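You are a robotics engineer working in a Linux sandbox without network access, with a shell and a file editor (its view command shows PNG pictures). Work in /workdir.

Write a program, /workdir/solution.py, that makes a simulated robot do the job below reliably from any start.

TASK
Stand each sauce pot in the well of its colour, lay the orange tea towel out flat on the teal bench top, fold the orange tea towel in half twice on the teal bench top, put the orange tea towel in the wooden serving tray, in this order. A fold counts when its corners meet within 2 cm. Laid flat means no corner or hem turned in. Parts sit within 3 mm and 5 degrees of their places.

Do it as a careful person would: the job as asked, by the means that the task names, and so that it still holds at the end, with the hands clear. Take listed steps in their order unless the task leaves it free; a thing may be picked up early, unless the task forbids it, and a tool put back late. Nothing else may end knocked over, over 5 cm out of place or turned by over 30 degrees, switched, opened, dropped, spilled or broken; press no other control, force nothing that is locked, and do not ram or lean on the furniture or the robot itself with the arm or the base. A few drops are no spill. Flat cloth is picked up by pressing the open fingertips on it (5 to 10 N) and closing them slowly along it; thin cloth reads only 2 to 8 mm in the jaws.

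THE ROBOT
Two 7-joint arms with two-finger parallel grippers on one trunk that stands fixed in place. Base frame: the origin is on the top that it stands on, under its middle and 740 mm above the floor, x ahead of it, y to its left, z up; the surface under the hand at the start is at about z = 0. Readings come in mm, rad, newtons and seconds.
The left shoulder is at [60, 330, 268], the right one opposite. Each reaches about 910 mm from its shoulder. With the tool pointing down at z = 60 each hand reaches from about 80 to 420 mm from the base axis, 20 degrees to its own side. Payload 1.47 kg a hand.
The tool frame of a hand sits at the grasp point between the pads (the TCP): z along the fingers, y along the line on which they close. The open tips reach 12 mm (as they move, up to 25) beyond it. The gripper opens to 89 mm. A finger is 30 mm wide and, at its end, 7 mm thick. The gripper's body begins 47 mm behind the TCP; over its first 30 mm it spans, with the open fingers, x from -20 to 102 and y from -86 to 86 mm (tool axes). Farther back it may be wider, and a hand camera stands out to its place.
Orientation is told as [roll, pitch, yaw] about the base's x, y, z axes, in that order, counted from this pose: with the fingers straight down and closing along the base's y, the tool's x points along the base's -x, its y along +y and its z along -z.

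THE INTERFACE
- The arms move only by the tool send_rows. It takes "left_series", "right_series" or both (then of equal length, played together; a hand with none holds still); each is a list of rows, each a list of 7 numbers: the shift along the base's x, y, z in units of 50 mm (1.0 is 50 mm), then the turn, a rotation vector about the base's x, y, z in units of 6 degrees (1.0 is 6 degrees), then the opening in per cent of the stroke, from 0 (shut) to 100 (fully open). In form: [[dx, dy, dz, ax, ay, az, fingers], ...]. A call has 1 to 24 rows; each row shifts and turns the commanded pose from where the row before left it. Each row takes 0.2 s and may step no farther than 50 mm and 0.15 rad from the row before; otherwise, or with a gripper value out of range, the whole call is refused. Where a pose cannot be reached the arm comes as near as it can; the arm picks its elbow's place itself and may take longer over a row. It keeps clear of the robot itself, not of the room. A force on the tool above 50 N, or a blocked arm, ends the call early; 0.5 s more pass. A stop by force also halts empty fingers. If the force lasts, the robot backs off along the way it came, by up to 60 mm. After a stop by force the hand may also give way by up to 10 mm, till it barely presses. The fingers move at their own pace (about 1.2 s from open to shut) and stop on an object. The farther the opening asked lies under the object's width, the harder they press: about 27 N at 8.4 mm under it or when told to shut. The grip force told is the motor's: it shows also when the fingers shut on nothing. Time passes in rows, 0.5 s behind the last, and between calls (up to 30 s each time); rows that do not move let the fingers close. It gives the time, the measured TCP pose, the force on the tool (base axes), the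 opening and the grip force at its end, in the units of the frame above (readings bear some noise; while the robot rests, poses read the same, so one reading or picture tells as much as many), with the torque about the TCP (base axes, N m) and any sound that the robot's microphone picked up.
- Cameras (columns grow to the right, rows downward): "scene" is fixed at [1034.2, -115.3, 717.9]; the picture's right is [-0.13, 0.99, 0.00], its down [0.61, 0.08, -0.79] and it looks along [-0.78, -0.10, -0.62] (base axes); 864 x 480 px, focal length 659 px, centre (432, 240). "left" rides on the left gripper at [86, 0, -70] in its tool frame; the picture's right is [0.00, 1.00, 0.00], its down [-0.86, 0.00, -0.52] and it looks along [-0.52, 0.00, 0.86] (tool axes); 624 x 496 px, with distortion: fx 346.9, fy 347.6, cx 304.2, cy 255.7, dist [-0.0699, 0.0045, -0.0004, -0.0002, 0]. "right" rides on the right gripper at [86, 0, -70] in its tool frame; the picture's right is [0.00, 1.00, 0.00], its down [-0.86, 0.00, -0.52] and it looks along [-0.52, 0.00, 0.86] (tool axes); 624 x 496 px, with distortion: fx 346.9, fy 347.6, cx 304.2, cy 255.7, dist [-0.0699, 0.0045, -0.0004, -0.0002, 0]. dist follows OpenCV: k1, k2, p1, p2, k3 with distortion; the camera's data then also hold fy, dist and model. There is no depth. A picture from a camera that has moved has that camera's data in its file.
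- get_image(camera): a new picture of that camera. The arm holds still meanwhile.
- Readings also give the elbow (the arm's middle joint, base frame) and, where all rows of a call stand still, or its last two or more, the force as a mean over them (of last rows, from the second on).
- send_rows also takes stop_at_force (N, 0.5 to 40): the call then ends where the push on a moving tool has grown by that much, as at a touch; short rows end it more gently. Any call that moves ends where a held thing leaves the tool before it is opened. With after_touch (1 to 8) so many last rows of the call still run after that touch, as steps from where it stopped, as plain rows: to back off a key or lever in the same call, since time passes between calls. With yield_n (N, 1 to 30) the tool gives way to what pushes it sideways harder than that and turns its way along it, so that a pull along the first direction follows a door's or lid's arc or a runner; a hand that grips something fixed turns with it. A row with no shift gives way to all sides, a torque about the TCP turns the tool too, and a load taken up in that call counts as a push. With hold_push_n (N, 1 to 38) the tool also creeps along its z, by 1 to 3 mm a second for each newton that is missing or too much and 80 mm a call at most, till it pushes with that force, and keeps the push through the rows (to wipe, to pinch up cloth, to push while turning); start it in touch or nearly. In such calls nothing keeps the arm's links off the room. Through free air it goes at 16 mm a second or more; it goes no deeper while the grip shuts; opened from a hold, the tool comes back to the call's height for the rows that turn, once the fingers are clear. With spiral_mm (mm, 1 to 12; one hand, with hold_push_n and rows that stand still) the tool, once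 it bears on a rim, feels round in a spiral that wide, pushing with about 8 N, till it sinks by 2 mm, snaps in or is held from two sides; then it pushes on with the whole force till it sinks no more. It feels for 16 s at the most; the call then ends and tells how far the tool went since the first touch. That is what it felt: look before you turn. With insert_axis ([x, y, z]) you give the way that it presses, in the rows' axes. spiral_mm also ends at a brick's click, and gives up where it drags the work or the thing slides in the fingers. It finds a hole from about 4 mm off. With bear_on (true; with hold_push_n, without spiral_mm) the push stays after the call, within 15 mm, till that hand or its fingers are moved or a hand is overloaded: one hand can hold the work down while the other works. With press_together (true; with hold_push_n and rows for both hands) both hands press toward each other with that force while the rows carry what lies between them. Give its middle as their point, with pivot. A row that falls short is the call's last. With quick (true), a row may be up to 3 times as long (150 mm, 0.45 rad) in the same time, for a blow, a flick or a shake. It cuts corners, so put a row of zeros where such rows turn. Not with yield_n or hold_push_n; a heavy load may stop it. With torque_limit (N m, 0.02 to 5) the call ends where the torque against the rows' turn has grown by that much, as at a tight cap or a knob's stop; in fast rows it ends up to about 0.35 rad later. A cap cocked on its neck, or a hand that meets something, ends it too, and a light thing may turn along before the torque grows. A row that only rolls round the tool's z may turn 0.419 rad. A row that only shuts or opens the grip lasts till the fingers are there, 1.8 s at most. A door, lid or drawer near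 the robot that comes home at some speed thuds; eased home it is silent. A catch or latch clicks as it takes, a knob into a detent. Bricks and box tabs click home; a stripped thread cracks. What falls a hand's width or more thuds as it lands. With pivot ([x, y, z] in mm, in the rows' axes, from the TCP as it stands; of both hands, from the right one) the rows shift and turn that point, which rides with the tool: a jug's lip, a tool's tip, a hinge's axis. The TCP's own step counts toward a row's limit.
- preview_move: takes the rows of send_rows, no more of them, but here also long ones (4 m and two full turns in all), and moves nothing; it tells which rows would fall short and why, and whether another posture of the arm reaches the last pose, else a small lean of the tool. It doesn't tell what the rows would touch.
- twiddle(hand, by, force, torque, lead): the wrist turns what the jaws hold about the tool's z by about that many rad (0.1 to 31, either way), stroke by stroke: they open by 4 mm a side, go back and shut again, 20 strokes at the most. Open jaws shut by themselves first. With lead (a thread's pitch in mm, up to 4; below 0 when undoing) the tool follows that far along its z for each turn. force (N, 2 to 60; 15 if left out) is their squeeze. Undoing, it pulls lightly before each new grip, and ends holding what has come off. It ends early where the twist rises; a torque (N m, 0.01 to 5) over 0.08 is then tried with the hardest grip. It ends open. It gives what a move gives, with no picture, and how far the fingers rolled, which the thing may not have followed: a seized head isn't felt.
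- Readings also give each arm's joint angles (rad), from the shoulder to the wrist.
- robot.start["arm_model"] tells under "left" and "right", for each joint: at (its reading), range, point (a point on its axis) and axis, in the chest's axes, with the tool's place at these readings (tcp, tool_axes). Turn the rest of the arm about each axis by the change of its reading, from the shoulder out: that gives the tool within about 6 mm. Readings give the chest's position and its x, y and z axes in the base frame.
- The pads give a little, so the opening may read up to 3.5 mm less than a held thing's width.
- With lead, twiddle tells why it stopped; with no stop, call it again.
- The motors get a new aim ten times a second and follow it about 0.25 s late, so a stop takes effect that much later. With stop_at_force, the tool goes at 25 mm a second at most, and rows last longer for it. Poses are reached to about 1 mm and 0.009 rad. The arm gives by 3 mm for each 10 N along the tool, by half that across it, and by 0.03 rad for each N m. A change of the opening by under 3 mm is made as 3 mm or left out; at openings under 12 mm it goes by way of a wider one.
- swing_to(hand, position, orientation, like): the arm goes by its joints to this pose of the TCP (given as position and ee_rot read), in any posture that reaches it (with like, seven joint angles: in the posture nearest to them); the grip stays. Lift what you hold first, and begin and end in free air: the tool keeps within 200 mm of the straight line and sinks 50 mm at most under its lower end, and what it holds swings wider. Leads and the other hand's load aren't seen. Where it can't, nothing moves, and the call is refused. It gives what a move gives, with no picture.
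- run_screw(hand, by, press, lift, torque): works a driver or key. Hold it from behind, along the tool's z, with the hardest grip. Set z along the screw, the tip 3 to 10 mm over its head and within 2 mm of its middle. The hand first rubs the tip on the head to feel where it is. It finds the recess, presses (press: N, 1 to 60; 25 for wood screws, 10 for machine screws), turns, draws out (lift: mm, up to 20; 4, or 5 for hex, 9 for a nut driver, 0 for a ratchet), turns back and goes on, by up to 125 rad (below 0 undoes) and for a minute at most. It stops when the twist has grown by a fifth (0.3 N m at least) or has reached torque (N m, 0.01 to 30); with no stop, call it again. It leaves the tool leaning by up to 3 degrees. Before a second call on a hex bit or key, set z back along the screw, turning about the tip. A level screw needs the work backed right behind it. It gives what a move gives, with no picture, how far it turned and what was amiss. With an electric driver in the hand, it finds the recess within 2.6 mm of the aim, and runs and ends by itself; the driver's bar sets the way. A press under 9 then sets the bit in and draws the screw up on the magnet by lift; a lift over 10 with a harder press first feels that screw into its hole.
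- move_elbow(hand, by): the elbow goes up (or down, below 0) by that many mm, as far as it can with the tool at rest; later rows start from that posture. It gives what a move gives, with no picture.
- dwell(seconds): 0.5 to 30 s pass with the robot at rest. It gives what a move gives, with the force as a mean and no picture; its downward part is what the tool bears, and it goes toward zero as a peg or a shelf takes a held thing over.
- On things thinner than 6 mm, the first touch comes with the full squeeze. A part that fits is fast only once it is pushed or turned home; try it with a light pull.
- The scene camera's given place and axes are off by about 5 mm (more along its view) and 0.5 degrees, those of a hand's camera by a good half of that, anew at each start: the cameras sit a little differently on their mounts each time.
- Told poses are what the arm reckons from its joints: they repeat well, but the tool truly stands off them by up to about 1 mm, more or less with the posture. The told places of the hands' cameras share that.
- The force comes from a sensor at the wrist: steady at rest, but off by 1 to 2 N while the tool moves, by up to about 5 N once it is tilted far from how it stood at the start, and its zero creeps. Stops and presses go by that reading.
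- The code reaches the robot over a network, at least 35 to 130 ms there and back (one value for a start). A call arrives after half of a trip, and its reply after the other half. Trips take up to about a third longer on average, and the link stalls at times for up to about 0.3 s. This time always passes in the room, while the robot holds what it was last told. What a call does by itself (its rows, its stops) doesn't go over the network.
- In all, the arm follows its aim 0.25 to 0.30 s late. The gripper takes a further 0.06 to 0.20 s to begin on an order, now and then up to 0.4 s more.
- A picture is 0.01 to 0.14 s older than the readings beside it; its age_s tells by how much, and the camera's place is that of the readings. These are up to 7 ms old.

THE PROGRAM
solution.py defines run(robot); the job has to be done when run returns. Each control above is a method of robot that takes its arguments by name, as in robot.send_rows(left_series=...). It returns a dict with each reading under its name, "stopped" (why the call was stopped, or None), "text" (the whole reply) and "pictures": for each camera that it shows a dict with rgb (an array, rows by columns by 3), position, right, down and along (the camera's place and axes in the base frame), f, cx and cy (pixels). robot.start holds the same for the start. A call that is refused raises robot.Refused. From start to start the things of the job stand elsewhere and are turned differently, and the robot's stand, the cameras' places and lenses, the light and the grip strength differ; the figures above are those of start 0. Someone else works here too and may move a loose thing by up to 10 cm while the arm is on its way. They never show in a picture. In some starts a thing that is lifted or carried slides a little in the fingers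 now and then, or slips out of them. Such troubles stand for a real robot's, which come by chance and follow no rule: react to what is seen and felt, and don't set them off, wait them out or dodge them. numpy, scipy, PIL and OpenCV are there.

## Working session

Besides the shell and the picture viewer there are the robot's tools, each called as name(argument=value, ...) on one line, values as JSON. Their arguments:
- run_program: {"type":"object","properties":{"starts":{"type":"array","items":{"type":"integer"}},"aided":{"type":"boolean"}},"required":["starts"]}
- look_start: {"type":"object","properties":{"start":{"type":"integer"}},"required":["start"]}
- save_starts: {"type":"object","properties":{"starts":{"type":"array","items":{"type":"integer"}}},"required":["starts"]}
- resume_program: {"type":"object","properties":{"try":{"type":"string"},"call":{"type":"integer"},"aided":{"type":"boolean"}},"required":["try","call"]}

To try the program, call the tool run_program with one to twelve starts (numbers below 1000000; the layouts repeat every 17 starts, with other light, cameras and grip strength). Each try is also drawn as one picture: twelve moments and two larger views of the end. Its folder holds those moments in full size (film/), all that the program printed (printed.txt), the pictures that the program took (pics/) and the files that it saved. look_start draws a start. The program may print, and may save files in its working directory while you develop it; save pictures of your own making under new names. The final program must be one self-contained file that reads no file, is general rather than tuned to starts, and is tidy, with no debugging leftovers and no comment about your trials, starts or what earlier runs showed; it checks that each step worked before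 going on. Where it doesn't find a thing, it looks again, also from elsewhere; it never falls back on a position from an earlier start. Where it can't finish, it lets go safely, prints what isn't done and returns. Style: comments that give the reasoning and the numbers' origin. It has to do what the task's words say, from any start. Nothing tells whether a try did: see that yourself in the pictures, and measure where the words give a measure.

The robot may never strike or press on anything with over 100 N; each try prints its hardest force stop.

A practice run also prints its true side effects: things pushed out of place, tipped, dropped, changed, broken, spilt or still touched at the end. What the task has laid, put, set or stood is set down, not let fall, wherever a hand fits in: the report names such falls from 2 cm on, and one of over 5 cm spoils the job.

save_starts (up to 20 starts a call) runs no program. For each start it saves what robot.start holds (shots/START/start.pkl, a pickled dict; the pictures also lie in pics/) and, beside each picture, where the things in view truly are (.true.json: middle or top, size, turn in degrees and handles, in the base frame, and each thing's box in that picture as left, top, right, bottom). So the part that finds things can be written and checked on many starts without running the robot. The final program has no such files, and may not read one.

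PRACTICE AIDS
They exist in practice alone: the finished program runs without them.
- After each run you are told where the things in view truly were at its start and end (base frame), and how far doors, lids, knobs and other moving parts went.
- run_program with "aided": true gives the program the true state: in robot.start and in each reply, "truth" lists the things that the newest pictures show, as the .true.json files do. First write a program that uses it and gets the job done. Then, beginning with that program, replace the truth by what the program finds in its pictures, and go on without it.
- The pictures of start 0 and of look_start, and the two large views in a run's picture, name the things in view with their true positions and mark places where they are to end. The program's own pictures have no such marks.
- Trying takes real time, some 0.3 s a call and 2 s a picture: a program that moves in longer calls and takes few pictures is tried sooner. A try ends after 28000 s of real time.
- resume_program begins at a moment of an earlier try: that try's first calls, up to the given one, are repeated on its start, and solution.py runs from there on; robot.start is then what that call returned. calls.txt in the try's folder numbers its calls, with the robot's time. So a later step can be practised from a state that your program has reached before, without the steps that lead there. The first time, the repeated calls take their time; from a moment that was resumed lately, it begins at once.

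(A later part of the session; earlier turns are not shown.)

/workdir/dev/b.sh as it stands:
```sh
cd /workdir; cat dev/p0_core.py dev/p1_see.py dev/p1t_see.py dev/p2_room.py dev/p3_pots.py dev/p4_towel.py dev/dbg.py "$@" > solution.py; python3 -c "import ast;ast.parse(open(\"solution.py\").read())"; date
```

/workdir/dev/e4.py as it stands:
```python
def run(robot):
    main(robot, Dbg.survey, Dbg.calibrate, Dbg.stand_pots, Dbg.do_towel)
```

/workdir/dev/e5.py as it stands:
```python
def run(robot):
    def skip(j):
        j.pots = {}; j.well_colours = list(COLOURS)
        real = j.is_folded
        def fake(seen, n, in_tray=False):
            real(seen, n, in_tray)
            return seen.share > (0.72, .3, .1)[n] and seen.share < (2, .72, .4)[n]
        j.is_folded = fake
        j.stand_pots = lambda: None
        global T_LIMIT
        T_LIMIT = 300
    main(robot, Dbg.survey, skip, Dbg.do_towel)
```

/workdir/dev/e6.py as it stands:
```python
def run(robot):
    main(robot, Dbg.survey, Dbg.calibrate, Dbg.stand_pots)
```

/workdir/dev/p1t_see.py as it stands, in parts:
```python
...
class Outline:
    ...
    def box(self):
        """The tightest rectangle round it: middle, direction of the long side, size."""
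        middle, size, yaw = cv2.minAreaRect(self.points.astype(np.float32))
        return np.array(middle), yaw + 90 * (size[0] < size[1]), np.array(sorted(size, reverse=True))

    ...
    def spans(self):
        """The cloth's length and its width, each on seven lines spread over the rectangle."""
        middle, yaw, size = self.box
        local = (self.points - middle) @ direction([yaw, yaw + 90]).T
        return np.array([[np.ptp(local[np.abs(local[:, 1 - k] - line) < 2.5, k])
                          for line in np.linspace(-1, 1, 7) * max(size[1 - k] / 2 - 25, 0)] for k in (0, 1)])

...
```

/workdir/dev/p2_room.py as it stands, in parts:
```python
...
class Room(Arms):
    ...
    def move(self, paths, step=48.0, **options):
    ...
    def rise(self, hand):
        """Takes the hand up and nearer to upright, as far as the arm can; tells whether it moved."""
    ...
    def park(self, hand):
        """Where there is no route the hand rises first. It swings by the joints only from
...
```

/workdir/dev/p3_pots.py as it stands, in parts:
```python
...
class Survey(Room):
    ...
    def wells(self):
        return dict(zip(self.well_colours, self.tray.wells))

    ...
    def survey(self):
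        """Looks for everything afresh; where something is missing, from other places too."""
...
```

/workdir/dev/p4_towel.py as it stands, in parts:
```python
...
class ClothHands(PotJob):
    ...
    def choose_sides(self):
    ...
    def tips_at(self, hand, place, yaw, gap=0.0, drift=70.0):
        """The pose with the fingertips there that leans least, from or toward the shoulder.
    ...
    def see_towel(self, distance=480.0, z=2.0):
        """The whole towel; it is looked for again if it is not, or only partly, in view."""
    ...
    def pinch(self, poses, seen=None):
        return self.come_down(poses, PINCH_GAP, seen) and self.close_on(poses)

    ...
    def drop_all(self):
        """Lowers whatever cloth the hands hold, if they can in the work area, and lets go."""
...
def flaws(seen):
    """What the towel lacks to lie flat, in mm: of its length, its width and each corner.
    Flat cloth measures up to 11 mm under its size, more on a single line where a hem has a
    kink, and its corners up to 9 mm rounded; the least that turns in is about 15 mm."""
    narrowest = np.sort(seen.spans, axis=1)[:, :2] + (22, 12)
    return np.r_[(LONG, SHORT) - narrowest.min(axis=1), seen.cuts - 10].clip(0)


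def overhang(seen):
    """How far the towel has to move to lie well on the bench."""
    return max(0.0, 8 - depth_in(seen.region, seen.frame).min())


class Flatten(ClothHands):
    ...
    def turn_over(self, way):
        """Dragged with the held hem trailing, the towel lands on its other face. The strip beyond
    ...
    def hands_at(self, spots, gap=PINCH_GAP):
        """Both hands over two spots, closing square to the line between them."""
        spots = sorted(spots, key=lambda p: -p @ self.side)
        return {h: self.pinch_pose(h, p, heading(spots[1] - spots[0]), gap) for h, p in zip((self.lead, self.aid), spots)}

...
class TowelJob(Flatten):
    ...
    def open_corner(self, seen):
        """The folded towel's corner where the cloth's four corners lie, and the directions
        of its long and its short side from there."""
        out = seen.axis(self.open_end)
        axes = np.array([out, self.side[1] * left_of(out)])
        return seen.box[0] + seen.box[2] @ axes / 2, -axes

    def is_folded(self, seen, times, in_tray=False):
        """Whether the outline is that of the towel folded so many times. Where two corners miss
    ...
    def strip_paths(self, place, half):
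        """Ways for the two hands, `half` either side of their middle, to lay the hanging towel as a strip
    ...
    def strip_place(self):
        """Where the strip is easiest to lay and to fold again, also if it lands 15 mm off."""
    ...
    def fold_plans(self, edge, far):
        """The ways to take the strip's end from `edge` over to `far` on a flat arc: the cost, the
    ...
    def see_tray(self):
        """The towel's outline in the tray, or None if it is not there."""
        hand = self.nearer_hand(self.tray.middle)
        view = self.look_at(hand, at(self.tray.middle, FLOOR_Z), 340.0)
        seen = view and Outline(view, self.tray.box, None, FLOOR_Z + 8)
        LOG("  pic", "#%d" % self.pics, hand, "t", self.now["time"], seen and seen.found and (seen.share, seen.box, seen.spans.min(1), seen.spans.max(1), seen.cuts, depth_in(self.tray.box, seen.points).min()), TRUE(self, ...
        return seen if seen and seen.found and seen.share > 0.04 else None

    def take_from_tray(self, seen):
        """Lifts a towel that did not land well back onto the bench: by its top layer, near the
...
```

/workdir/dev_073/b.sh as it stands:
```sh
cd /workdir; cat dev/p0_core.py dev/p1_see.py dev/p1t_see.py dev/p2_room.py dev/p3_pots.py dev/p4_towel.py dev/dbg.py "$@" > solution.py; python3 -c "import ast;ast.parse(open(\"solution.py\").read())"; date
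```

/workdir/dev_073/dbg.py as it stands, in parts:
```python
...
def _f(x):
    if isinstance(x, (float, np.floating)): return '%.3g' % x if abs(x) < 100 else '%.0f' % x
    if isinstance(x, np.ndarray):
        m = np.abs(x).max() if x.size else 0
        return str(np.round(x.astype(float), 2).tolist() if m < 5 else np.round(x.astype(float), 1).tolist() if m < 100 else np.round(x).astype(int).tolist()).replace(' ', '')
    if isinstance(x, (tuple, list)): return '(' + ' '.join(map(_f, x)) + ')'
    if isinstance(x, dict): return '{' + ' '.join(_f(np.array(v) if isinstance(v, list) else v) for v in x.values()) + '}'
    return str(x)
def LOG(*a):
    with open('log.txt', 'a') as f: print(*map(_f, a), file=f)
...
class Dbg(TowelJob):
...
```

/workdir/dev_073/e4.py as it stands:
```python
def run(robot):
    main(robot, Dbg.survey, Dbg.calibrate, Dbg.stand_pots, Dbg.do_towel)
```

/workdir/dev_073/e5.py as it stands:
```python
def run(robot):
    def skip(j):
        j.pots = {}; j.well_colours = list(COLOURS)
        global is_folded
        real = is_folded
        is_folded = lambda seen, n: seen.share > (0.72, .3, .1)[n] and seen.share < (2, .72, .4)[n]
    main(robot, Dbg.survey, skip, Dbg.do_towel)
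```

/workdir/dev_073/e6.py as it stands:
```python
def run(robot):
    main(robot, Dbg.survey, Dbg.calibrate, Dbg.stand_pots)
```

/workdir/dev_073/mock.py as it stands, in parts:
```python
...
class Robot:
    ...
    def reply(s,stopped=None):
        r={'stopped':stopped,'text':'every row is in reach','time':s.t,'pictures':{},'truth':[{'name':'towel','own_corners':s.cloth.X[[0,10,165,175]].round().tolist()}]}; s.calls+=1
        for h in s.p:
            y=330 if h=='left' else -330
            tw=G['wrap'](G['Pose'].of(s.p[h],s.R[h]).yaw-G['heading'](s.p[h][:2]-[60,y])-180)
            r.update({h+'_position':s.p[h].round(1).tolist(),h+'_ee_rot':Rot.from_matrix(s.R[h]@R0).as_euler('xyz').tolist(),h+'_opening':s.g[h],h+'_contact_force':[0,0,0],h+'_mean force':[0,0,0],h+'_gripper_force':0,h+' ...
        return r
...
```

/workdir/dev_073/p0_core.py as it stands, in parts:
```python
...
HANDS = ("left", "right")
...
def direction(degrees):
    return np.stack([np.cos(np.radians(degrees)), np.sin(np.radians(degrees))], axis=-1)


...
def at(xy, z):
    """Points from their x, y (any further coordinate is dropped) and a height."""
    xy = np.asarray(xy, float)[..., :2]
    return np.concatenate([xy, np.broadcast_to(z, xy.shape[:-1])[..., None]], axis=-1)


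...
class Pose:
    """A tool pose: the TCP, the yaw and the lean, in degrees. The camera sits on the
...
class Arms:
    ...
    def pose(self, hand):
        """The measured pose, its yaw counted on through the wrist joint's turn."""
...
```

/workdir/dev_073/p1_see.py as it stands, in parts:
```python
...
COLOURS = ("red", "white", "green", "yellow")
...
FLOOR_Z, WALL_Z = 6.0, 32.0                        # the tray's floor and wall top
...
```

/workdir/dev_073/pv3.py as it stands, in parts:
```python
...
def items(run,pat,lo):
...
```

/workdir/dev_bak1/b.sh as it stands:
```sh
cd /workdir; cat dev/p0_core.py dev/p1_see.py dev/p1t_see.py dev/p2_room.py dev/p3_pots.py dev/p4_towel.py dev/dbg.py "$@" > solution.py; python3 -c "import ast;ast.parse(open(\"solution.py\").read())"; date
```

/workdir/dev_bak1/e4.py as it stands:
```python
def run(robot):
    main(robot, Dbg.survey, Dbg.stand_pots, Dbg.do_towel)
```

```bash
cd /workdir; cat > dev/e9.py <<'EOF'
def run(robot):
    j = Dbg(robot); j.aided = False
    j.survey(); j.well_colours = list(COLOURS); j.pots = {c: (w, FLOOR_Z) for c, w in j.wells.items()}
    j.choose_sides(); j.front = j.bench[:, 0].max() - 5
    t = _time.process_time(); p = j.strip_place(); t = _time.process_time() - t
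    paths = next(j.strip_paths(p, 182), None)
    plans = list(j.fold_plans(p + 200 * j.side, p - 200 * j.side))
    print(_f([j.middle, p, j.front, t, paths and [q[[0, 2]] for q, _ in paths[j.lead]][:1], paths and [[j.tips_at(h, *q).lean.round() for q in paths[h]] for h in HANDS], [x[:2] for x in plans]]))
    LOG('x')
EOF
sh dev/b.sh dev/e9.py && (OMP_NUM_THREADS=1 M=a timeout 500 python3 dev/mock.py 0 1 2 3 4 5 6 7 8 > /tmp/ma.txt 2>&1 & OMP_NUM_THREADS=1 M=b timeout 500 python3 dev/mock.py 9 10 11 12 13 14 15 16 > /tmp/mb.txt 2>&1; wait; cat /tmp/ma.txt /tmp/mb.txt | cut -c1-230 | grep -v swings)
```

```text
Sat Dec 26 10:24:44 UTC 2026
([381,-399] [381,-419] 539 2.1 ([589,185]) (([-18.0,-16.0] [-15.0,-14.0] [-3.0,-2.0] [0.0,0.0]) ([0.0,0.0] [0.0,0.0] [0.0,0.0] [0.0,0.0])) ((2.28 right)))
([366,-244] [366,-264] 539 1.26 ([589,185]) (([0.0,0.0] [0.0,0.0] [0.0,0.0] [0.0,0.0]) ([0.0,0.0] [0.0,0.0] [0.0,0.0] [0.0,0.0])) ((2.46 right)))
([351,-359] [351,-379] 539 2.72 ([589,185]) (([-11.0,-11.0] [-8.0,-9.0] [0.0,0.0] [0.0,0.0]) ([0.0,0.0] [0.0,0.0] [0.0,0.0] [0.0,0.0])) ((2.34 right)))
([351,-354] [351,-374] 539 3.32 ([589,185]) (([-11.0,-11.0] [-8.0,-9.0] [0.0,0.0] [0.0,0.0]) ([0.0,0.0] [0.0,0.0] [0.0,0.0] [0.0,0.0])) ((2.34 right)))
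([381,-399] [381,-419] 539 2.35 ([589,185]) (([-18.0,-16.0] [-15.0,-14.0] [-3.0,-2.0] [0.0,0.0]) ([0.0,0.0] [0.0,0.0] [0.0,0.0] [0.0,0.0])) ((2.28 right)))
([344,-196] [364,-216] 491 0.735 ([541,185]) (([0.0,0.0] [0.0,0.0] [0.0,0.0] [0.0,0.0]) ([0.0,0.0] [0.0,0.0] [0.0,0.0] [0.0,0.0])) ((2.63 right)))
([351,-359] [351,-379] 539 2.65 ([589,185]) (([-11.0,-11.0] [-8.0,-9.0] [0.0,0.0] [0.0,0.0]) ([0.0,0.0] [0.0,0.0] [0.0,0.0] [0.0,0.0])) ((2.34 right)))
([351,-354] [351,-374] 539 2.66 ([589,185]) (([-11.0,-11.0] [-8.0,-9.0] [0.0,0.0] [0.0,0.0]) ([0.0,0.0] [0.0,0.0] [0.0,0.0] [0.0,0.0])) ((2.34 right)))
([351,-354] [351,-374] 539 3.39 ([589,185]) (([-11.0,-11.0] [-8.0,-9.0] [0.0,0.0] [0.0,0.0]) ([0.0,0.0] [0.0,0.0] [0.0,0.0] [0.0,0.0])) ((2.34 right)))
([366,-244] [366,-264] 539 1.03 ([589,185]) (([0.0,0.0] [0.0,0.0] [0.0,0.0] [0.0,0.0]) ([0.0,0.0] [0.0,0.0] [0.0,0.0] [0.0,0.0])) ((2.46 right)))
([351,-354] [351,-374] 539 2.5 ([589,185]) (([-11.0,-11.0] [-8.0,-9.0] [0.0,0.0] [0.0,0.0]) ([0.0,0.0] [0.0,0.0] [0.0,0.0] [0.0,0.0])) ((2.34 right)))
([366,3] [366,23] 539 1.84 ([589,185]) (([0.0,0.0] [0.0,0.0] [0.0,0.0] [0.0,0.0]) ([0.0,0.0] [0.0,0.0] [0.0,0.0] [0.0,0.0])) ((3.4 left) (3.91 right) (7.91 right)))
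([314,-259] [334,-279] 491 2.21 ([541,185]) (([0.0,0.0] [0.0,0.0] [0.0,0.0] [0.0,0.0]) ([0.0,0.0] [0.0,0.0] [0.0,0.0] [0.0,0.0])) ((2.52 right)))
([314,-326] [354,-346] 491 2.85 ([541,185]) (([-3.0,-3.0] [0.0,0.0] [0.0,0.0] [0.0,0.0]) ([0.0,0.0] [0.0,0.0] [0.0,0.0] [0.0,0.0])) ((2.34 right)))
([351,-354] [351,-374] 539 2.35 ([589,185]) (([-11.0,-11.0] [-8.0,-9.0] [0.0,0.0] [0.0,0.0]) ([0.0,0.0] [0.0,0.0] [0.0,0.0] [0.0,0.0])) ((2.34 right)))
([351,-359] [351,-379] 539 2.68 ([589,185]) (([-11.0,-11.0] [-8.0,-9.0] [0.0,0.0] [0.0,0.0]) ([0.0,0.0] [0.0,0.0] [0.0,0.0] [0.0,0.0])) ((2.34 right)))
([351,-359] [351,-379] 539 3.82 ([589,185]) (([-11.0,-11.0] [-8.0,-9.0] [0.0,0.0] [0.0,0.0]) ([0.0,0.0] [0.0,0.0] [0.0,0.0] [0.0,0.0])) ((2.34 right)))
```

```bash
cd /workdir; sed -i "s/'_contact_force':\[0,0,0\],/'_contact_force':[0,0,0],h+'_torque':[0,0,0],/" dev/mock.py; sed -i 's/T_LIMIT = 300/T_LIMIT = 200/' dev/e5.py; sh dev/b.sh dev/e5.py && (OMP_NUM_THREADS=1 M=a FLAT=1 timeout 500 python3 dev/mock.py 7 > /tmp/ma.txt 2>&1 & OMP_NUM_THREADS=1 M=b FLAT=1 timeout 500 python3 dev/mock.py 13 > /tmp/mb.txt 2>&1; wait; cat /tmp/ma.txt /tmp/mb.txt; cut -c1-200 /tmp/mocka/log.txt | head -50;  cut -c1-160 /tmp/mockb/log.txt | head -30)
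```

```text
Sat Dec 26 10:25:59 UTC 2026
GIVEUP time
7 t=229 183 swings 3 rear -123 0; GIVEUP time; done 229 22;  [190.8, 664.7, 234.7, 445.6]
GIVEUP time
13 t=225 181 swings 2 rear -145 0; GIVEUP time; done 225 22.3;  [601.4, 669.2, 399.3, 267.4]
survey 10.4 [[-132,-744],[532,-744],[544,-732],[544,532],[532,544],[-132,544],[-144,532],[-144,-732]] ([357,45] 166) ((360 -341 205 0 40) (360 -341 114 0 90)) ((red ([72,-140] 0)) (white ([66,-593] 0)
area 1 [351,-354] 11.5 0
  pic #9 right t 12.4 (1.01 ([351,-340] 90 [402,290]) [398,282] [400,287] [3.7,2.51,0.94,3.12] 0.928) {[[216,-539,1],[494,-539,1],[216,-141,1],[494,-141,1]]}
STATE 1 12.4 0.108
  strip [351,-374] 5.39 12.4
  pinch ((left [355,-157,10] 90 6) (right [355,-523,10] 90 6)) 24
  comb ([589,-557,185] [589,-557,85] [479,-557,70] [284,-557,7])
  pic #11 right t 44.8 (0.411 ([367,-374] 90 [393,161]) [361,102] [393,156] [7.8,3.5,6.4,7.0] 1) {[[394,-555,1],[447,-562,1],[444,-206,1],[390,-178,1]]}
STATE 2 44.8 0.223
FOLD (2.28 right) [367,-571] [367,-178] 44.8
  balance 54/1.50:0.15(0) 49/1.45:0.15(0) 44/1.40:0.15(0) 39/1.34:0.15(0) 34/1.29:0.15(0) 29/1.24:0.15(0) 24/1.19:0.15(0) 19/1.13:0.15(0) 14/1.08:0.15(0)
  pinch ((right [367,-522,10] 180 0)) 64.8
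  pic #13 right t 69.4 (0.412 ([366,-374] 90.5 [393,159]) [362,102] [393,156] [8.2,6.4,5.1,7.2] 1) {[[394,-555,1],[447,-562,1],[444,-206,1],[390,-178,1]]}
STATE 2 69.4 0.22
FOLD (2.28 right) [368,-571] [365,-179] 69.4
  balance 54/1.50:0.15(0) 49/1.45:0.15(0) 44/1.40:0.15(0) 39/1.34:0.15(0) 34/1.29:0.15(0) 29/1.24:0.15(0) 24/1.19:0.15(0) 19/1.13:0.15(0) 14/1.08:0.15(0)
  pinch ((right [368,-522,10] 181 0)) 89.4
  pic #15 right t 94 (0.412 ([368,-374] 90.1 [393,159]) [361,102] [393,156] [8.0,4.2,6.8,7.6] 1) {[[394,-555,1],[447,-562,1],[444,-206,1],[390,-178,1]]}
STATE 2 94 0.217
FOLD (2.28 right) [368,-571] [367,-178] 94
  balance 54/1.50:0.15(0) 49/1.45:0.15(0) 44/1.40:0.15(0) 39/1.34:0.15(0) 34/1.29:0.15(0) 29/1.24:0.15(0) 24/1.19:0.15(0) 19/1.13:0.15(0) 14/1.08:0.15(0)
  pinch ((right [368,-522,10] 180 0)) 114
  pic #17 right t 119 (0.412 ([368,-374] 90.1 [393,159]) [361,102] [393,155] [7.8,4.1,6.9,7.4] 1) {[[394,-555,1],[447,-562,1],[444,-206,1],[390,-178,1]]}
STATE 2 119 0.217
  pic #18 right t 124 (0.379 ([382,-373] 95.5 [392,155]) [135,79] [391,123] [38.8,9.4,5.5,44.7] 0.891) {[[394,-555,1],[447,-562,1],[444,-206,1],[390,-178,1]]}
  end right ([288,-196] [313,-204] True False) ([287,-194] [312,-203] True False)
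  pinch ((right [312,-203,10] 340 6)) 130
  pic #19 left t 148 (0.0585 ([351,-445] 84.1 [176,63]) [118,16] [144,58] [1145,204,421,2] 0.766) {[[328,-372,1],[346,-317,1],[346,-543,33],[363,-490,1]]}
  length 192
  pic #20 right t 156 (0.144 ([354,-516] 88.9 [317,83]) [255,29] [314,80] [189,65,31,4] 1) {[[328,-377,1],[346,-319,1],[352,-675,1],[363,-490,1]]}
  pic #21 right t 157 (0.146 ([354,-509] 89.1 [334,83]) [255,8] [330,80] [379,89,25,5] 1) {[[328,-377,1],[346,-319,1],[352,-675,1],[363,-490,1]]}
STATE 0 157 
FLATTEN trailed 157
  pic #22 right t 160 (0.139 ([354,-521] 89.8 [307,82]) [253,29] [307,81] [181,132,104,5] 1) {[[328,-377,1],[346,-319,1],[352,-675,1],[363,-490,1]]}
  end right ([348,-342] [347,-371] True False) ([349,-367] [351,-392] True False)
  pinch ((right [351,-392,10] 274 6)) 166
  pic #23 left t 182 (0.0288 ([355,-445] 80 [154,47]) [92.6,12.6] [92.6,44.0] [4,3,5,144] 0.788) {[[358,-528,1],[348,-428,1],[348,-443,1],[344,-358,1]]}
  length 184
  pic #24 right t 190 (0.102 ([360,-531] 83.5 [288,71]) [211,12] [223,64] [41,3,6,127] 1) {[[358,-529,1],[347,-491,1],[347,-446,1],[345,-377,1]]}
  pic #25 right t 192 (0.104 ([361,-532] 81.5 [287,72]) [200,13] [216,64] [44,2,5,136] 1) {[[358,-529,1],[347,-491,1],[347,-446,1],[345,-377,1]]}
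STATE 0 192 
FLATTEN trailed 192
   swivel right 1.91 0.00478 1.82e-14
  pic #26 right t 196 (0.0992 ([360,-533] 81.7 [281,71]) [196,10] [214,63] [39,5,4,180] 1) {[[358,-529,1],[347,-491,1],[347,-446,1],[345,-377,1]]}
  end right ([351,-385] [350,-413] True False) ([351,-390] [350,-418] True False)
  pinch ((right [350,-418,10] 269 6)) 202
  pic #27 left t 218 (0.074 ([347,-421] 90 [197,67]) [166,24] [177,63] [189,69,469,8] 0.832) {[[350,-321,1],[348,-417,1],[333,-388,1],[357,-561,33]]}
  length 227
GIVEUP time
done 229 22
survey 10.4 [[-184,-896],[436,-896],[480,-884],[496,-868],[496,380],[484,392],[-120,396],[-184,392],[-196,380],[-196,-884]] ([167,109] 269) ((354 -333 208 0 40)
area 1 [314,-326] 23.2 2.18
  pic #9 right t 12.4 (1.01 ([354,-340] 90 [402,284]) [400,284] [402,284] [4.01,3.86,2.24,3.01] 0.709) {[[216,-539,1],[494,-539,1],[216,-141,1],[494,-141,1]]}
STATE 1 12.4 0.0712
  strip [354,-346] 6.24 12.4
  pinch ((left [354,-157,10] 90 6) (right [354,-523,10] 90 6)) 24
  comb ([541,-529,185] [541,-529,85] [431,-529,70] [287,-529,7])
  pic #11 right t 43 (0.325 ([368,-344] 90.2 [385,151]) [374,81] [384,129] [6.1,6.0,5.8,11.5] 1) {[[418,-519,1],[419,-517,1],[420,-151,1],[420,-153,1]]}
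STATE 2 43 0.108
FOLD (2.26 right) [369,-535] [367,-151] 43
  balance 54/1.50:0.15(0) 49/1.45:0.15(0) 44/1.40:0.15(0) 39/1.34:0.15(0) 34/1.29:0.15(0) 29/1.24:0.15(0) 24/1.19:0.15(0) 19/1.13:0.15(0) 14/1.08:0.15(0)
  pinch ((right [369,-486,10] 180 0)) 63
  pic #13 right t 67.6 (0.326 ([368,-344] 90.1 [385,151]) [373,81] [384,129] [5.2,5.9,5.5,12.7] 1) {[[418,-519,1],[419,-517,1],[420,-151,1],[420,-153,1]]}
STATE 2 67.6 0.107
FOLD (2.26 right) [369,-536] [368,-151] 67.6
  balance 54/1.50:0.15(0) 49/1.45:0.15(0) 44/1.40:0.15(0) 39/1.34:0.15(0) 34/1.29:0.15(0) 29/1.24:0.15(0) 24/1.19:0.15(0) 19/1.13:0.15(0) 14/1.08:0.15(0)
  pinch ((right [369,-487,10] 180 0)) 87.6
  pic #15 right t 92.2 (0.325 ([368,-344] 89.8 [386,151]) [373,81] [384,129] [5.8,6.7,5.7,11.6] 1) {[[418,-519,1],[419,-517,1],[420,-151,1],[420,-153,1]]}
STATE 2 92.2 0.106
FOLD (2.27 right) [367,-536] [369,-151] 92.2
  balance 54/1.50:0.15(0) 49/1.45:0.15(0) 44/1.40:0.15(0) 39/1.34:0.15(0) 34/1.29:0.15(0) 29/1.24:0.15(0) 24/1.19:0.15(0) 19/1.13:0.15(0) 14/1.08:0.15(0)
  pinch ((right [368,-487,10] 180 0)) 112
  pic #17 right t 117 (0.326 ([369,-344] 90 [385,151]) [373,81] [384,129] [5.8,6.5,6.1,12.9] 1) {[[418,-519,1],[419,-517,1],[420,-151,1],[420,-153,1]]}
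STATE 2 117 0.107
  pic #18 right t 121 (0.308 ([377,-344] 84.5 [394,135]) [318,74] [390,117] [7,26,180,10] 0.921) {[[418,-519,1],[419,-517,1],[420,-151,1],[420,-153,1]]}
  end right ([294,-528] [320,-519] True False) ([293,-530] [318,-520] True False)
  pinch ((right [318,-521,10] 20 6)) 128
  pic #19 left t 145 (0.0594 ([314,-388] 84.9 [209,54]) [151,16] [157,51] [346,193,190,36] 0.815) {[[320,-442,1],[305,-524,71],[315,-252,1],[301,-326,1]]}
  length 239
  pic #20 right t 154 (0.124 ([316,-474] 91.8 [350,59]) [341,20] [350,57] [134,111,138,61] 1) {[[320,-443,1],[314,-546,1],[313,-272,1],[301,-356,1]]}
```

```bash
cd /workdir; cat > dev/e10.py <<'EOF'
def run(robot):
    j = Dbg(robot); j.aided = False
    j.survey(); j.well_colours = list(COLOURS); j.pots = {c: (w, FLOOR_Z) for c, w in j.wells.items()}
    j.choose_sides(); j.front = j.bench[:, 0].max() - 5
    seen = j.see_towel()
    print(flaws(seen), overhang(seen), j.is_folded(seen, 0), j.is_folded(seen, 1), j.is_folded(seen, 2), j.open_corner(seen))
    poses = j.hands_at([seen.box[0] + (100, 155), seen.box[0] + (100, -155)])
    print(j.pinch(poses, seen)); j.turn_over(-1); j.drop_all()
    robot.cloth.X = at(j.tray.middle + robot.cloth.U / 2 @ direction([j.tray.yaw, j.tray.yaw + 90]), 1.0); robot.cloth.D /= 2; robot.cloth.L /= 2
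    seen = j.see_tray(); print(seen.box, seen.spans.min(1), j.is_folded(seen, 2, True))
    j.take_from_tray(seen); j.drop_all()
    seen = j.see_towel()
    j.move({'right': Pose((200, -420, 60), 180, (-30, 0))}); print(j.rise('right'), j.pose('right').p); j.park('right')
    LOG('x')
EOF
sh dev/b.sh dev/e10.py && (OMP_NUM_THREADS=1 M=a FLAT=1 timeout 500 python3 dev/mock.py 7; cut -c1-200 /tmp/mocka/log.txt) ; sh dev/b.sh dev/e6.py;  OMP_NUM_THREADS=1 M=b timeout 500 python3 dev/mock.py 2;  grep -E "^(plan|relay)" /tmp/mockb/log.txt
```

```text
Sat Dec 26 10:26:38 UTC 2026
[0. 0. 0. 0. 0. 0.] 0.0 True False False (array([ 495.75, -138.76]), array([[-0., -1.],
       [-1.,  0.]]))
True
(array([360.53,  43.31]), 165.96456909179688, array([193.07, 129.77])) [191.92 128.49] False
True [ 422.1 -402.8  536.5]
7 t=83 67 swings 2 rear -113 0;    FENCE right -54 -297 [407,-404,393] [200,-420,60]; x;  [190.8, 664.7, 234.7, 445.6]
survey 10.4 [[-132,-744],[532,-744],[544,-732],[544,532],[532,544],[-132,544],[-144,532],[-144,-732]] ([357,45] 166) ((360 -341 205 0 40) (360 -341 114 0 90)) ((red ([72,-140] 0)) (white ([66,-593] 0)
area 1 [351,-354] 11.5 0
  pic #9 right t 12.4 (1.01 ([351,-340] 90 [402,290]) [398,282] [400,287] [3.7,2.51,0.94,3.12] 0.928) {[[216,-539,1],[494,-539,1],[216,-141,1],[494,-141,1]]}
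  pinch ((right [450,-495,10] 90 6) (left [450,-185,10] 90 6)) 24.2
  span 295 -1 (6 6) 28.2
  lay 0 0
  pic #11 left t 46.8 (0.221 ([361,43] 166 [193,130]) [192,128] [193,130] [2.68,3.13,2.36,2.23] 19.6) {[[470,86,1],[437,-44,1],[277,134,1],[244,4,1]]}
  packet [-9.9,5.5] [8.6,-25.4] 3.13 0.0122
  pinch ((right [402,18,22] 226 6)) 61
  pic #12 right t 78.8 (0.016 ([351,-403] 91.3 [86.4,31.1]) [84.8,23.0] [84.8,26.6] [5.3,7.5,7.4,8.8] 1) {[[348,-358,1],[350,-393,1],[348,-372,1],[357,-412,1]]}
  pic #13 right t 80 (0.0167 ([350,-403] 89.2 [86.7,31.8]) [86.3,24.0] [86.3,27.9] [6.1,10.5,8.7,10.7] 1) {[[348,-358,1],[350,-393,1],[348,-372,1],[357,-412,1]]}
   FENCE right -54 -297 [407,-404,393] [200,-420,60]
x
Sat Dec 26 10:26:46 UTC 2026
2 t=172 152 swings 6 rear -130 7; done 172 19.7;  [2.9, 3.3, 1.7, 1.3]
plan yellow left [274,-89,56] 117 0 [381,32,62] 137 36.8
relay green left [36.6,-81.4,56.0] 86.7 0 [186,-44,56] 109 57
plan green right [186,-44,56] 246 0 [412,68,62] 229 67.6
relay white right [178,-243,55] 217 30 [219,-160,55] 227 88.5
plan white left [216,-164,56] 108 0 [445,104,62] 200 98.5
relay red right [6,-231,55] 299 30 [189,-160,55] 233 119
plan red left [186,-164,56] 104 0 [475,141,62] 196 144
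```

```bash
cd /workdir; sh dev/b.sh dev/e4.py
```

```text
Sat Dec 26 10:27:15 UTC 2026
```

run_program(starts=[68,69,70,72,73,74,77,78,79,80,81,83], aided=true)

```text
start 68: the program ran to its end; ended at 1198 s after 809 calls; force stops 0; side effects: none; picture: runs/074_start68/film.png
truly, at the start (base frame, mm): wooden serving tray middle [315.0, 2.0, 16.0], turned 147.0 degrees; chilli sauce pot middle [140.0, -229.0, 30.0], turned 8.0 degrees; garlic sauce pot middle [127.0, -590.0, 30.0], turned -80.0 degrees; mint sauce pot middle [235.0, -384.0, 30.0], turned 55.0 degrees; mango sauce pot middle [4.0, -208.0, 30.0], turned 60.0 degrees; orange tea towel middle [434.0, -449.0, 29.0], its own corners [[491.0, -539.0, 7.0], [401.0, -488.0, 1.0], [467.0, -402.0, 1.0], [462.0, -511.0, 45.0]], 15% lying open; teal bench top top [200.0, -100.0, 0.0], turned 90.0 degrees; serving tray top [332.0, 28.0, 6.0], turned 147.0 degrees
truly, at the end (base frame, mm): wooden serving tray middle [315.0, 1.0, 16.0], turned 147.0 degrees; chilli sauce pot middle [307.0, -143.0, 36.0], turned -8.0 degrees; garlic sauce pot middle [266.0, -117.0, 36.0], turned -11.0 degrees; mint sauce pot middle [225.0, -91.0, 36.0], turned 157.0 degrees; mango sauce pot middle [184.0, -62.0, 36.0], turned 13.0 degrees; orange tea towel middle [400.0, -399.0, 4.0], its own corners [[527.0, -588.0, 2.0], [516.0, -223.0, 13.0], [264.0, -204.0, 1.0], [285.0, -596.0, 1.0]], 87% lying open; serving tray top [332.0, 27.0, 6.0], turned 147.0 degrees
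GIVEUP time

start 69: the program ran to its end; ended at 285 s after 214 calls; force stops 0; side effects: none; picture: runs/074_start69/film.png
truly, at the start (base frame, mm): wooden serving tray middle [299.0, 352.0, 16.0], turned -164.0 degrees; chilli sauce pot middle [142.0, -191.0, 30.0], turned -109.0 degrees; garlic sauce pot middle [49.0, 97.0, 30.0], turned -7.0 degrees; mint sauce pot middle [134.0, 53.0, 30.0], turned 180.0 degrees; mango sauce pot middle [367.0, 42.0, 30.0], turned 150.0 degrees; orange tea towel middle [406.0, -228.0, 25.0], its own corners [[474.0, -292.0, 16.0], [384.0, -271.0, 1.0], [428.0, -193.0, 27.0], [475.0, -288.0, 44.0]], 19% lying open; teal bench top top [200.0, 100.0, 0.0], turned 90.0 degrees; serving tray top [290.0, 381.0, 6.0], turned -164.0 degrees
truly, at the end (base frame, mm): wooden serving tray middle [300.0, 353.0, 16.0], turned -163.0 degrees; chilli sauce pot middle [404.0, 254.0, 36.0], turned -39.0 degrees; garlic sauce pot middle [356.0, 253.0, 38.0], turned -48.0 degrees; mint sauce pot middle [312.0, 226.0, 36.0], turned -128.0 degrees; mango sauce pot middle [265.0, 212.0, 36.0], turned -160.0 degrees; orange tea towel middle [406.0, -228.0, 25.0], its own corners [[474.0, -292.0, 16.0], [384.0, -271.0, 1.0], [428.0, -193.0, 27.0], [475.0, -288.0, 44.0]], 19% lying open; teal bench top top [200.0, 100.0, 0.0], turned 90.0 degrees; serving tray top [291.0, 383.0, 6.0], turned -163.0 degrees
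GIVEUP no way was found to stand the white pot up

start 70: the program crashed; ended at 337 s after 216 calls; force stops 0; side effects: none; picture: runs/074_start70/film.png
truly, at the start (base frame, mm): wooden serving tray middle [335.0, 169.0, 16.0], turned -131.0 degrees; chilli sauce pot middle [10.0, -235.0, 30.0], turned -164.0 degrees; garlic sauce pot middle [175.0, -246.0, 30.0], turned 37.0 degrees; mint sauce pot middle [38.0, -81.0, 30.0], turned -168.0 degrees; mango sauce pot middle [275.0, -89.0, 30.0], turned 121.0 degrees; orange tea towel middle [449.0, -344.0, 28.0], its own corners [[487.0, -450.0, 6.0], [397.0, -357.0, 1.0], [527.0, -293.0, 8.0], [471.0, -416.0, 34.0]], 17% lying open; teal bench top top [200.0, 0.0, 0.0], turned 90.0 degrees; serving tray top [311.0, 189.0, 6.0], turned -131.0 degrees
truly, at the end (base frame, mm): wooden serving tray middle [335.0, 169.0, 16.0], turned -131.0 degrees; chilli sauce pot middle [10.0, -235.0, 30.0], turned -164.0 degrees; garlic sauce pot middle [445.0, 107.0, 36.0], turned 143.0 degrees; mint sauce pot middle [414.0, 69.0, 36.0], turned -64.0 degrees; mango sauce pot middle [383.0, 32.0, 36.0], turned 141.0 degrees; orange tea towel middle [449.0, -344.0, 28.0], its own corners [[487.0, -450.0, 6.0], [397.0, -357.0, 1.0], [527.0, -293.0, 8.0], [471.0, -416.0, 34.0]], 17% lying open; teal bench top top [200.0, 0.0, 0.0], turned 90.0 degrees; serving tray top [311.0, 189.0, 6.0], turned -131.0 degrees
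~~~~^^^^^^^^^^^^^^
  File "solution.py", line 2804, in reaches
    if not r: LOG('   short', self.calls, [(h, p[-1].p, p[-1].yaw, p[-1].lean) for h, p in paths.items()], text[:260].replace('\n', ' '))
                                               ~^^^^
TypeError: 'Pose' object is not subscriptable

Traceback (most recent call last):
  File "solution.py", line 2830, in run
    main(robot, Dbg.survey, Dbg.calibrate, Dbg.stand_pots, Dbg.do_towel)
    ~~~~^^^^^^^^^^^^^^^^^^^^^^^^^^^^^^^^^^^^^^^^^^^^^^^^^^^^^^^^^^^^^^^^
  File "solution.py", line 2827, in main
    for h in HANDS: j.park(h)
                    ~~~~~~^^^
  File "solution.py", line 1104, in park
    or self.pose(hand).p[2] > 220 and self.swing(hand, goal) or not self.rise(hand)):
                                                                    ~~~~~~~~~^^^^^^
  File "solution.py", line 1094, in rise
    and self.stretch(hand, pose) < 640 and self.reaches({hand: pose}) and not self.move({hand: pose})):
                                           ~~~~~~~~~~~~^^^^^^^^^^^^^^
  File "solution.py", line 2804, in reaches
    if not r: LOG('   short', self.calls, [(h, p[-1].p, p[-1].yaw, p[-1].lean) for h, p in paths.items()], text[:260].replace('\n', ' '))
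                                               ~^^^^
TypeError: 'Pose' object is not subscriptable

start 72: the program ran to its end; ended at 1177 s after 767 calls; force stops 0; side effects: none; picture: runs/074_start72/film.png
truly, at the start (base frame, mm): wooden serving tray middle [328.0, 26.0, 16.0], turned -29.0 degrees; chilli sauce pot middle [254.0, -401.0, 30.0], turned 113.0 degrees; garlic sauce pot middle [193.0, -552.0, 30.0], turned 173.0 degrees; mint sauce pot middle [58.0, -199.0, 30.0], turned -154.0 degrees; mango sauce pot middle [130.0, -652.0, 30.0], turned -167.0 degrees; orange tea towel middle [409.0, -433.0, 31.0], its own corners [[481.0, -505.0, 12.0], [385.0, -460.0, 1.0], [430.0, -402.0, 3.0], [465.0, -504.0, 30.0]], 14% lying open; teal bench top top [200.0, -100.0, 0.0], turned 90.0 degrees; serving tray top [313.0, -1.0, 6.0], turned -29.0 degrees
truly, at the end (base frame, mm): wooden serving tray middle [328.0, 26.0, 16.0], turned -29.0 degrees; chilli sauce pot middle [325.0, 171.0, 36.0], turned 82.0 degrees; garlic sauce pot middle [369.0, 148.0, 36.0], turned -122.0 degrees; mint sauce pot middle [410.0, 124.0, 36.0], turned -61.0 degrees; mango sauce pot middle [453.0, 100.0, 36.0], turned -92.0 degrees; orange tea towel middle [423.0, -387.0, 2.0], its own corners [[284.0, -578.0, 1.0], [299.0, -187.0, 6.0], [511.0, -194.0, 16.0], [503.0, -564.0, 9.0]], 88% lying open; teal bench top top [200.0, -100.0, 0.0], turned 90.0 degrees; serving tray top [313.0, -1.0, 6.0], turned -29.0 degrees
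GIVEUP time

start 73: the program ran to its end; ended at 1160 s after 778 calls; force stops 0; side effects: none; picture: runs/074_start73/film.png
truly, at the start (base frame, mm): wooden serving tray middle [296.0, 358.0, 16.0], turned 176.0 degrees; chilli sauce pot middle [202.0, -255.0, 30.0], turned 144.0 degrees; garlic sauce pot middle [148.0, -28.0, 30.0], turned -109.0 degrees; mint sauce pot middle [46.0, -230.0, 30.0], turned -71.0 degrees; mango sauce pot middle [179.0, 141.0, 30.0], turned 63.0 degrees; orange tea towel middle [385.0, -144.0, 23.0], its own corners [[450.0, -245.0, 23.0], [361.0, -162.0, 1.0], [464.0, -102.0, 23.0], [346.0, -229.0, 13.0]], 26% lying open; teal bench top top [150.0, 150.0, 0.0], turned 90.0 degrees; serving tray top [298.0, 389.0, 6.0], turned 176.0 degrees
truly, at the end (base frame, mm): wooden serving tray middle [297.0, 357.0, 16.0], turned 176.0 degrees; chilli sauce pot middle [362.0, 227.0, 36.0], turned -143.0 degrees; garlic sauce pot middle [313.0, 230.0, 36.0], turned -64.0 degrees; mint sauce pot middle [264.0, 234.0, 36.0], turned -70.0 degrees; mango sauce pot middle [216.0, 238.0, 36.0], turned 62.0 degrees; orange tea towel middle [371.0, -193.0, 2.0], its own corners [[248.0, 11.0, 3.0], [229.0, -377.0, 2.0], [496.0, -399.0, 9.0], [516.0, -5.0, -7.0]], 99% lying open; teal bench top top [150.0, 150.0, 0.0], turned 90.0 degrees; serving tray top [299.0, 388.0, 6.0], turned 176.0 degrees
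GIVEUP time

start 74: the program ran to its end; ended at 1205 s after 751 calls; force stops 0; side effects: none; picture: runs/074_start74/film.png
truly, at the start (base frame, mm): wooden serving tray middle [288.0, 147.0, 16.0], turned 153.0 degrees; chilli sauce pot middle [52.0, -114.0, 30.0], turned 2.0 degrees; garlic sauce pot middle [156.0, -81.0, 30.0], turned -42.0 degrees; mint sauce pot middle [240.0, -237.0, 30.0], turned 22.0 degrees; mango sauce pot middle [201.0, -518.0, 30.0], turned -150.0 degrees; orange tea towel middle [445.0, -333.0, 25.0], its own corners [[500.0, -419.0, 4.0], [412.0, -350.0, 1.0], [499.0, -291.0, 17.0], [461.0, -411.0, 63.0]], 22% lying open; teal bench top top [200.0, 0.0, 0.0], turned 90.0 degrees; serving tray top [302.0, 175.0, 6.0], turned 153.0 degrees
truly, at the end (base frame, mm): wooden serving tray middle [252.0, 159.0, 16.0], turned 142.0 degrees; chilli sauce pot middle [232.0, 15.0, 36.0], turned -25.0 degrees; garlic sauce pot middle [194.0, 46.0, 36.0], turned -34.0 degrees; mint sauce pot middle [156.0, 75.0, 36.0], turned 25.0 degrees; mango sauce pot middle [118.0, 106.0, 36.0], turned -133.0 degrees; orange tea towel middle [303.0, -368.0, 6.0], its own corners [[440.0, -287.0, 7.0], [222.0, -576.0, 1.0], [446.0, -454.0, 1.0], [226.0, -164.0, 19.0]], 54% lying open; serving tray top [272.0, 183.0, 6.0], turned 142.0 degrees
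GIVEUP time

start 77: the program ran to its end; ended at 1016 s after 645 calls; force stops 0; side effects: none; picture: runs/074_start77/film.png
truly, at the start (base frame, mm): wooden serving tray middle [327.0, 374.0, 16.0], turned -133.0 degrees; chilli sauce pot middle [179.0, -20.0, 30.0], turned 134.0 degrees; garlic sauce pot middle [218.0, 66.0, 30.0], turned -47.0 degrees; mint sauce pot middle [400.0, 53.0, 30.0], turned -94.0 degrees; mango sauce pot middle [313.0, -27.0, 30.0], turned 93.0 degrees; orange tea towel middle [452.0, -210.0, 26.0], its own corners [[527.0, -298.0, 25.0], [425.0, -216.0, 1.0], [506.0, -192.0, 28.0], [456.0, -290.0, 51.0]], 21% lying open; teal bench top top [200.0, 100.0, 0.0], turned 90.0 degrees; serving tray top [305.0, 395.0, 6.0], turned -133.0 degrees
truly, at the end (base frame, mm): wooden serving tray middle [336.0, 381.0, 16.0], turned -134.0 degrees; chilli sauce pot middle [477.0, 345.0, 36.0], turned -143.0 degrees; garlic sauce pot middle [443.0, 311.0, 36.0], turned 26.0 degrees; mint sauce pot middle [409.0, 276.0, 36.0], turned -36.0 degrees; mango sauce pot middle [375.0, 241.0, 36.0], turned 109.0 degrees; orange tea towel middle [314.0, 405.0, 10.0], its own corners [[290.0, 519.0, 17.0], [296.0, 511.0, 7.0], [299.0, 511.0, 8.0], [285.0, 523.0, 8.0]], 27% lying open; teal bench top top [200.0, 100.0, 0.0], turned 90.0 degrees; serving tray top [314.0, 402.0, 6.0], turned -134.0 degrees

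start 78: the program ran to its end; ended at 1203 s after 723 calls; force stops 0; side effects: none; picture: runs/074_start78/film.png
truly, at the start (base frame, mm): wooden serving tray middle [291.0, 193.0, 16.0], turned -101.0 degrees; chilli sauce pot middle [262.0, -492.0, 30.0], turned 128.0 degrees; garlic sauce pot middle [182.0, -270.0, 30.0], turned 98.0 degrees; mint sauce pot middle [138.0, -538.0, 30.0], turned -80.0 degrees; mango sauce pot middle [158.0, -603.0, 30.0], turned -84.0 degrees; orange tea towel middle [426.0, -374.0, 24.0], its own corners [[474.0, -462.0, 24.0], [406.0, -396.0, 1.0], [475.0, -349.0, 36.0], [371.0, -450.0, 2.0]], 26% lying open; teal bench top top [200.0, -100.0, 0.0], turned 90.0 degrees; serving tray top [260.0, 199.0, 6.0], turned -101.0 degrees
truly, at the end (base frame, mm): wooden serving tray middle [290.0, 192.0, 16.0], turned -101.0 degrees; chilli sauce pot middle [426.0, 239.0, 36.0], turned -47.0 degrees; garlic sauce pot middle [418.0, 191.0, 36.0], turned -4.0 degrees; mint sauce pot middle [409.0, 144.0, 36.0], turned 53.0 degrees; mango sauce pot middle [399.0, 96.0, 36.0], turned 36.0 degrees; orange tea towel middle [435.0, -365.0, 5.0], its own corners [[476.0, -558.0, 5.0], [575.0, -206.0, -8.0], [377.0, -157.0, 1.0], [282.0, -539.0, 1.0]], 75% lying open; teal bench top top [200.0, -100.0, 0.0], turned 90.0 degrees; serving tray top [260.0, 198.0, 6.0], turned -101.0 degrees
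GIVEUP time

start 79: the program ran to its end; ended at 1174 s after 732 calls; force stops 0; side effects: none; picture: runs/074_start79/film.png
truly, at the start (base frame, mm): wooden serving tray middle [256.0, 500.0, 16.0], turned 86.0 degrees; chilli sauce pot middle [216.0, -24.0, 30.0], turned -127.0 degrees; garlic sauce pot middle [143.0, -2.0, 30.0], turned -38.0 degrees; mint sauce pot middle [141.0, 155.0, 30.0], turned -158.0 degrees; mango sauce pot middle [257.0, 293.0, 30.0], turned 77.0 degrees; orange tea towel middle [380.0, -130.0, 28.0], its own corners [[404.0, -228.0, 6.0], [342.0, -149.0, 1.0], [441.0, -108.0, 12.0], [377.0, -206.0, 42.0]], 17% lying open; teal bench top top [200.0, 150.0, 0.0], turned 90.0 degrees; serving tray top [286.0, 497.0, 6.0], turned 86.0 degrees
truly, at the end (base frame, mm): wooden serving tray middle [256.0, 500.0, 16.0], turned 86.0 degrees; chilli sauce pot middle [126.0, 436.0, 36.0], turned -32.0 degrees; garlic sauce pot middle [130.0, 486.0, 36.0], turned 123.0 degrees; mint sauce pot middle [134.0, 533.0, 36.0], turned 6.0 degrees; mango sauce pot middle [138.0, 583.0, 36.0], turned -180.0 degrees; orange tea towel middle [361.0, 21.0, 14.0], its own corners [[365.0, 250.0, 7.0], [410.0, -89.0, 17.0], [438.0, -144.0, 2.0], [369.0, 84.0, 1.0]], 25% lying open; teal bench top top [200.0, 150.0, 0.0], turned 90.0 degrees; serving tray top [287.0, 497.0, 6.0], turned 86.0 degrees
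GIVEUP time

start 80: the program ran to its end; ended at 1171 s after 745 calls; force stops 0; side effects: none; picture: runs/074_start80/film.png
truly, at the start (base frame, mm): wooden serving tray middle [347.0, 223.0, 16.0], turned -1.0 degrees; chilli sauce pot middle [202.0, -222.0, 30.0], turned -130.0 degrees; garlic sauce pot middle [242.0, -27.0, 30.0], turned -39.0 degrees; mint sauce pot middle [108.0, 111.0, 30.0], turned -158.0 degrees; mango sauce pot middle [91.0, -188.0, 30.0], turned -128.0 degrees; orange tea towel middle [392.0, -268.0, 23.0], its own corners [[451.0, -355.0, 13.0], [366.0, -292.0, 1.0], [438.0, -226.0, 24.0], [358.0, -344.0, 1.0]], 25% lying open; teal bench top top [150.0, 100.0, 0.0], turned 90.0 degrees; serving tray top [347.0, 192.0, 6.0], turned -1.0 degrees
truly, at the end (base frame, mm): wooden serving tray middle [348.0, 224.0, 16.0], turned -1.0 degrees; chilli sauce pot middle [277.0, 350.0, 36.0], turned -18.0 degrees; garlic sauce pot middle [326.0, 350.0, 36.0], turned 29.0 degrees; mint sauce pot middle [374.0, 348.0, 36.0], turned -68.0 degrees; mango sauce pot middle [423.0, 348.0, 36.0], turned -62.0 degrees; orange tea towel middle [415.0, -251.0, 3.0], its own corners [[509.0, -58.0, -1.0], [501.0, -446.0, 2.0], [288.0, -442.0, 11.0], [300.0, -51.0, 1.0]], 76% lying open; teal bench top top [150.0, 100.0, 0.0], turned 90.0 degrees; serving tray top [347.0, 193.0, 6.0], turned -1.0 degrees
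GIVEUP time

start 81: the program ran to its end; ended at 1189 s after 795 calls; force stops 0; side effects: none; picture: runs/074_start81/film.png
truly, at the start (base frame, mm): wooden serving tray middle [167.0, 76.0, 16.0], turned 179.0 degrees; chilli sauce pot middle [100.0, -636.0, 30.0], turned -94.0 degrees; garlic sauce pot middle [234.0, -717.0, 30.0], turned 145.0 degrees; mint sauce pot middle [179.0, -446.0, 30.0], turned -157.0 degrees; mango sauce pot middle [172.0, -303.0, 30.0], turned 83.0 degrees; orange tea towel middle [373.0, -614.0, 25.0], its own corners [[446.0, -718.0, 19.0], [351.0, -634.0, 1.0], [419.0, -594.0, 19.0], [328.0, -699.0, 1.0]], 23% lying open; teal bench top top [150.0, -250.0, 0.0], turned 90.0 degrees; serving tray top [167.0, 107.0, 6.0], turned 179.0 degrees
truly, at the end (base frame, mm): wooden serving tray middle [167.0, 76.0, 16.0], turned 179.0 degrees; chilli sauce pot middle [239.0, -50.0, 36.0], turned 16.0 degrees; garlic sauce pot middle [190.0, -49.0, 36.0], turned -124.0 degrees; mint sauce pot middle [141.0, -48.0, 36.0], turned -80.0 degrees; mango sauce pot middle [93.0, -47.0, 36.0], turned 120.0 degrees; orange tea towel middle [366.0, -312.0, 2.0], its own corners [[499.0, -114.0, 2.0], [500.0, -503.0, 1.0], [244.0, -510.0, 1.0], [238.0, -128.0, 18.0]], 95% lying open; teal bench top top [150.0, -250.0, 0.0], turned 90.0 degrees; serving tray top [168.0, 107.0, 6.0], turned 179.0 degrees
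GIVEUP time

start 83: the program ran to its end; ended at 1025 s after 659 calls; force stops 0; side effects: none; picture: runs/074_start83/film.png
truly, at the start (base frame, mm): wooden serving tray middle [286.0, 318.0, 16.0], turned 18.0 degrees; chilli sauce pot middle [232.0, -383.0, 30.0], turned -61.0 degrees; garlic sauce pot middle [272.0, -183.0, 30.0], turned 45.0 degrees; mint sauce pot middle [64.0, -213.0, 30.0], turned -126.0 degrees; mango sauce pot middle [322.0, -10.0, 30.0], turned -19.0 degrees; orange tea towel middle [385.0, -353.0, 28.0], its own corners [[431.0, -444.0, 4.0], [357.0, -383.0, 1.0], [444.0, -304.0, 1.0], [397.0, -433.0, 42.0]], 17% lying open; teal bench top top [200.0, 0.0, 0.0], turned 90.0 degrees; serving tray top [296.0, 288.0, 6.0], turned 18.0 degrees
truly, at the end (base frame, mm): wooden serving tray middle [288.0, 318.0, 16.0], turned 18.0 degrees; chilli sauce pot middle [181.0, 416.0, 36.0], turned 84.0 degrees; garlic sauce pot middle [227.0, 430.0, 36.0], turned 144.0 degrees; mint sauce pot middle [274.0, 445.0, 36.0], turned -62.0 degrees; mango sauce pot middle [320.0, 459.0, 36.0], turned 56.0 degrees; orange tea towel middle [294.0, 308.0, 11.0], its own corners [[324.0, 414.0, 23.0], [325.0, 414.0, 16.0], [324.0, 416.0, 16.0], [330.0, 411.0, 24.0]], 26% lying open; teal bench top top [200.0, 0.0, 0.0], turned 90.0 degrees; serving tray top [297.0, 289.0, 6.0], turned 18.0 degrees
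```

```bash
cd /workdir; cat dev/sm.py; python3 dev/sm.py 074
```

```text
"""sm.py RUN [starts]: one-line summaries of the towel stage"""
import sys,glob,re
for d in sorted(glob.glob(f'/workdir/runs/{sys.argv[1]}_start*'),key=lambda d:int(d.split('start')[-1])):
    s=d.split('start')[-1]
    if sys.argv[2:] and s not in sys.argv[2:]: continue
    out=[];sh='';t=''
    for l in open(d+'/log.txt'):
        m=re.match(r'  pic #\d+ \w+ t (\d+) \(([0-9.]+) ',l)
        if m: t=m.group(1); sh='%.2f'%float(m.group(2)); sh=sh[1:] if sh[0]=='0' else sh
        elif l.startswith('area'): out.append('area'+l.split()[2])
        elif l.startswith('STATE'): out.append(('|'+sh) if l.split()[1]=='0' else f'\n   S{l.split()[1]}@{t}')
        elif l.startswith('FLATTEN'): out.append({'heap':'H','trailed':'T','hem':'L'}[l.split()[1]])
        elif l.startswith('  span'): out.append('+' if l.split()[2]=='1' else '-')
        elif l.startswith('TIDY drag'): out.append('?')
        elif l.startswith('  drag') and out[-1]=='?': out[-1]='d'
        elif l.startswith('TIDY corner'): out.append('c')
        elif l.startswith('SPREAD'): out.append(' '+re.search(r'\(.*?\)',l).group(0))
        elif l.startswith('FOLD'): out.append(' F' if not l.startswith('FOLD ()') else ' F0')
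        elif l.startswith('CARRY'): out.append(' C')
        elif l.startswith('  hems'): out.append(' h'+l.split()[1])
        elif l.startswith('  landing'): out.append(' land')
        elif l.startswith('   MOVED'): out.append('M')
        elif l.startswith('   UNREACH'): out.append('U')
        elif l.startswith('   no come_down'): out.append('N')
        elif l.startswith('   FENCE'): out.append('Z')
        elif l.startswith('   STOP'): out.append('!' if 'force' in l or 'blocked' in l else '~')
        elif l.startswith(('END','GIVEUP','Traceback')): out.append(' '+l.strip()[:40])
        elif l.startswith('done'): out.append(' '+l.split()[1])
    print(s,'(%d)'%(int(s)%17),''.join(out))Traceback (most recent call last):
  File "/workdir/dev/sm.py", line 12, in <module>
    elif l.startswith('FLATTEN'): out.append({'heap':'H','trailed':'T','hem':'L'}[l.split()[1]])
                                             ~~~~~~~~~~~~~~~~~~~~~~~~~~~~~~~~~~~~^^^^^^^^^^^^^^
KeyError: 'next'
```

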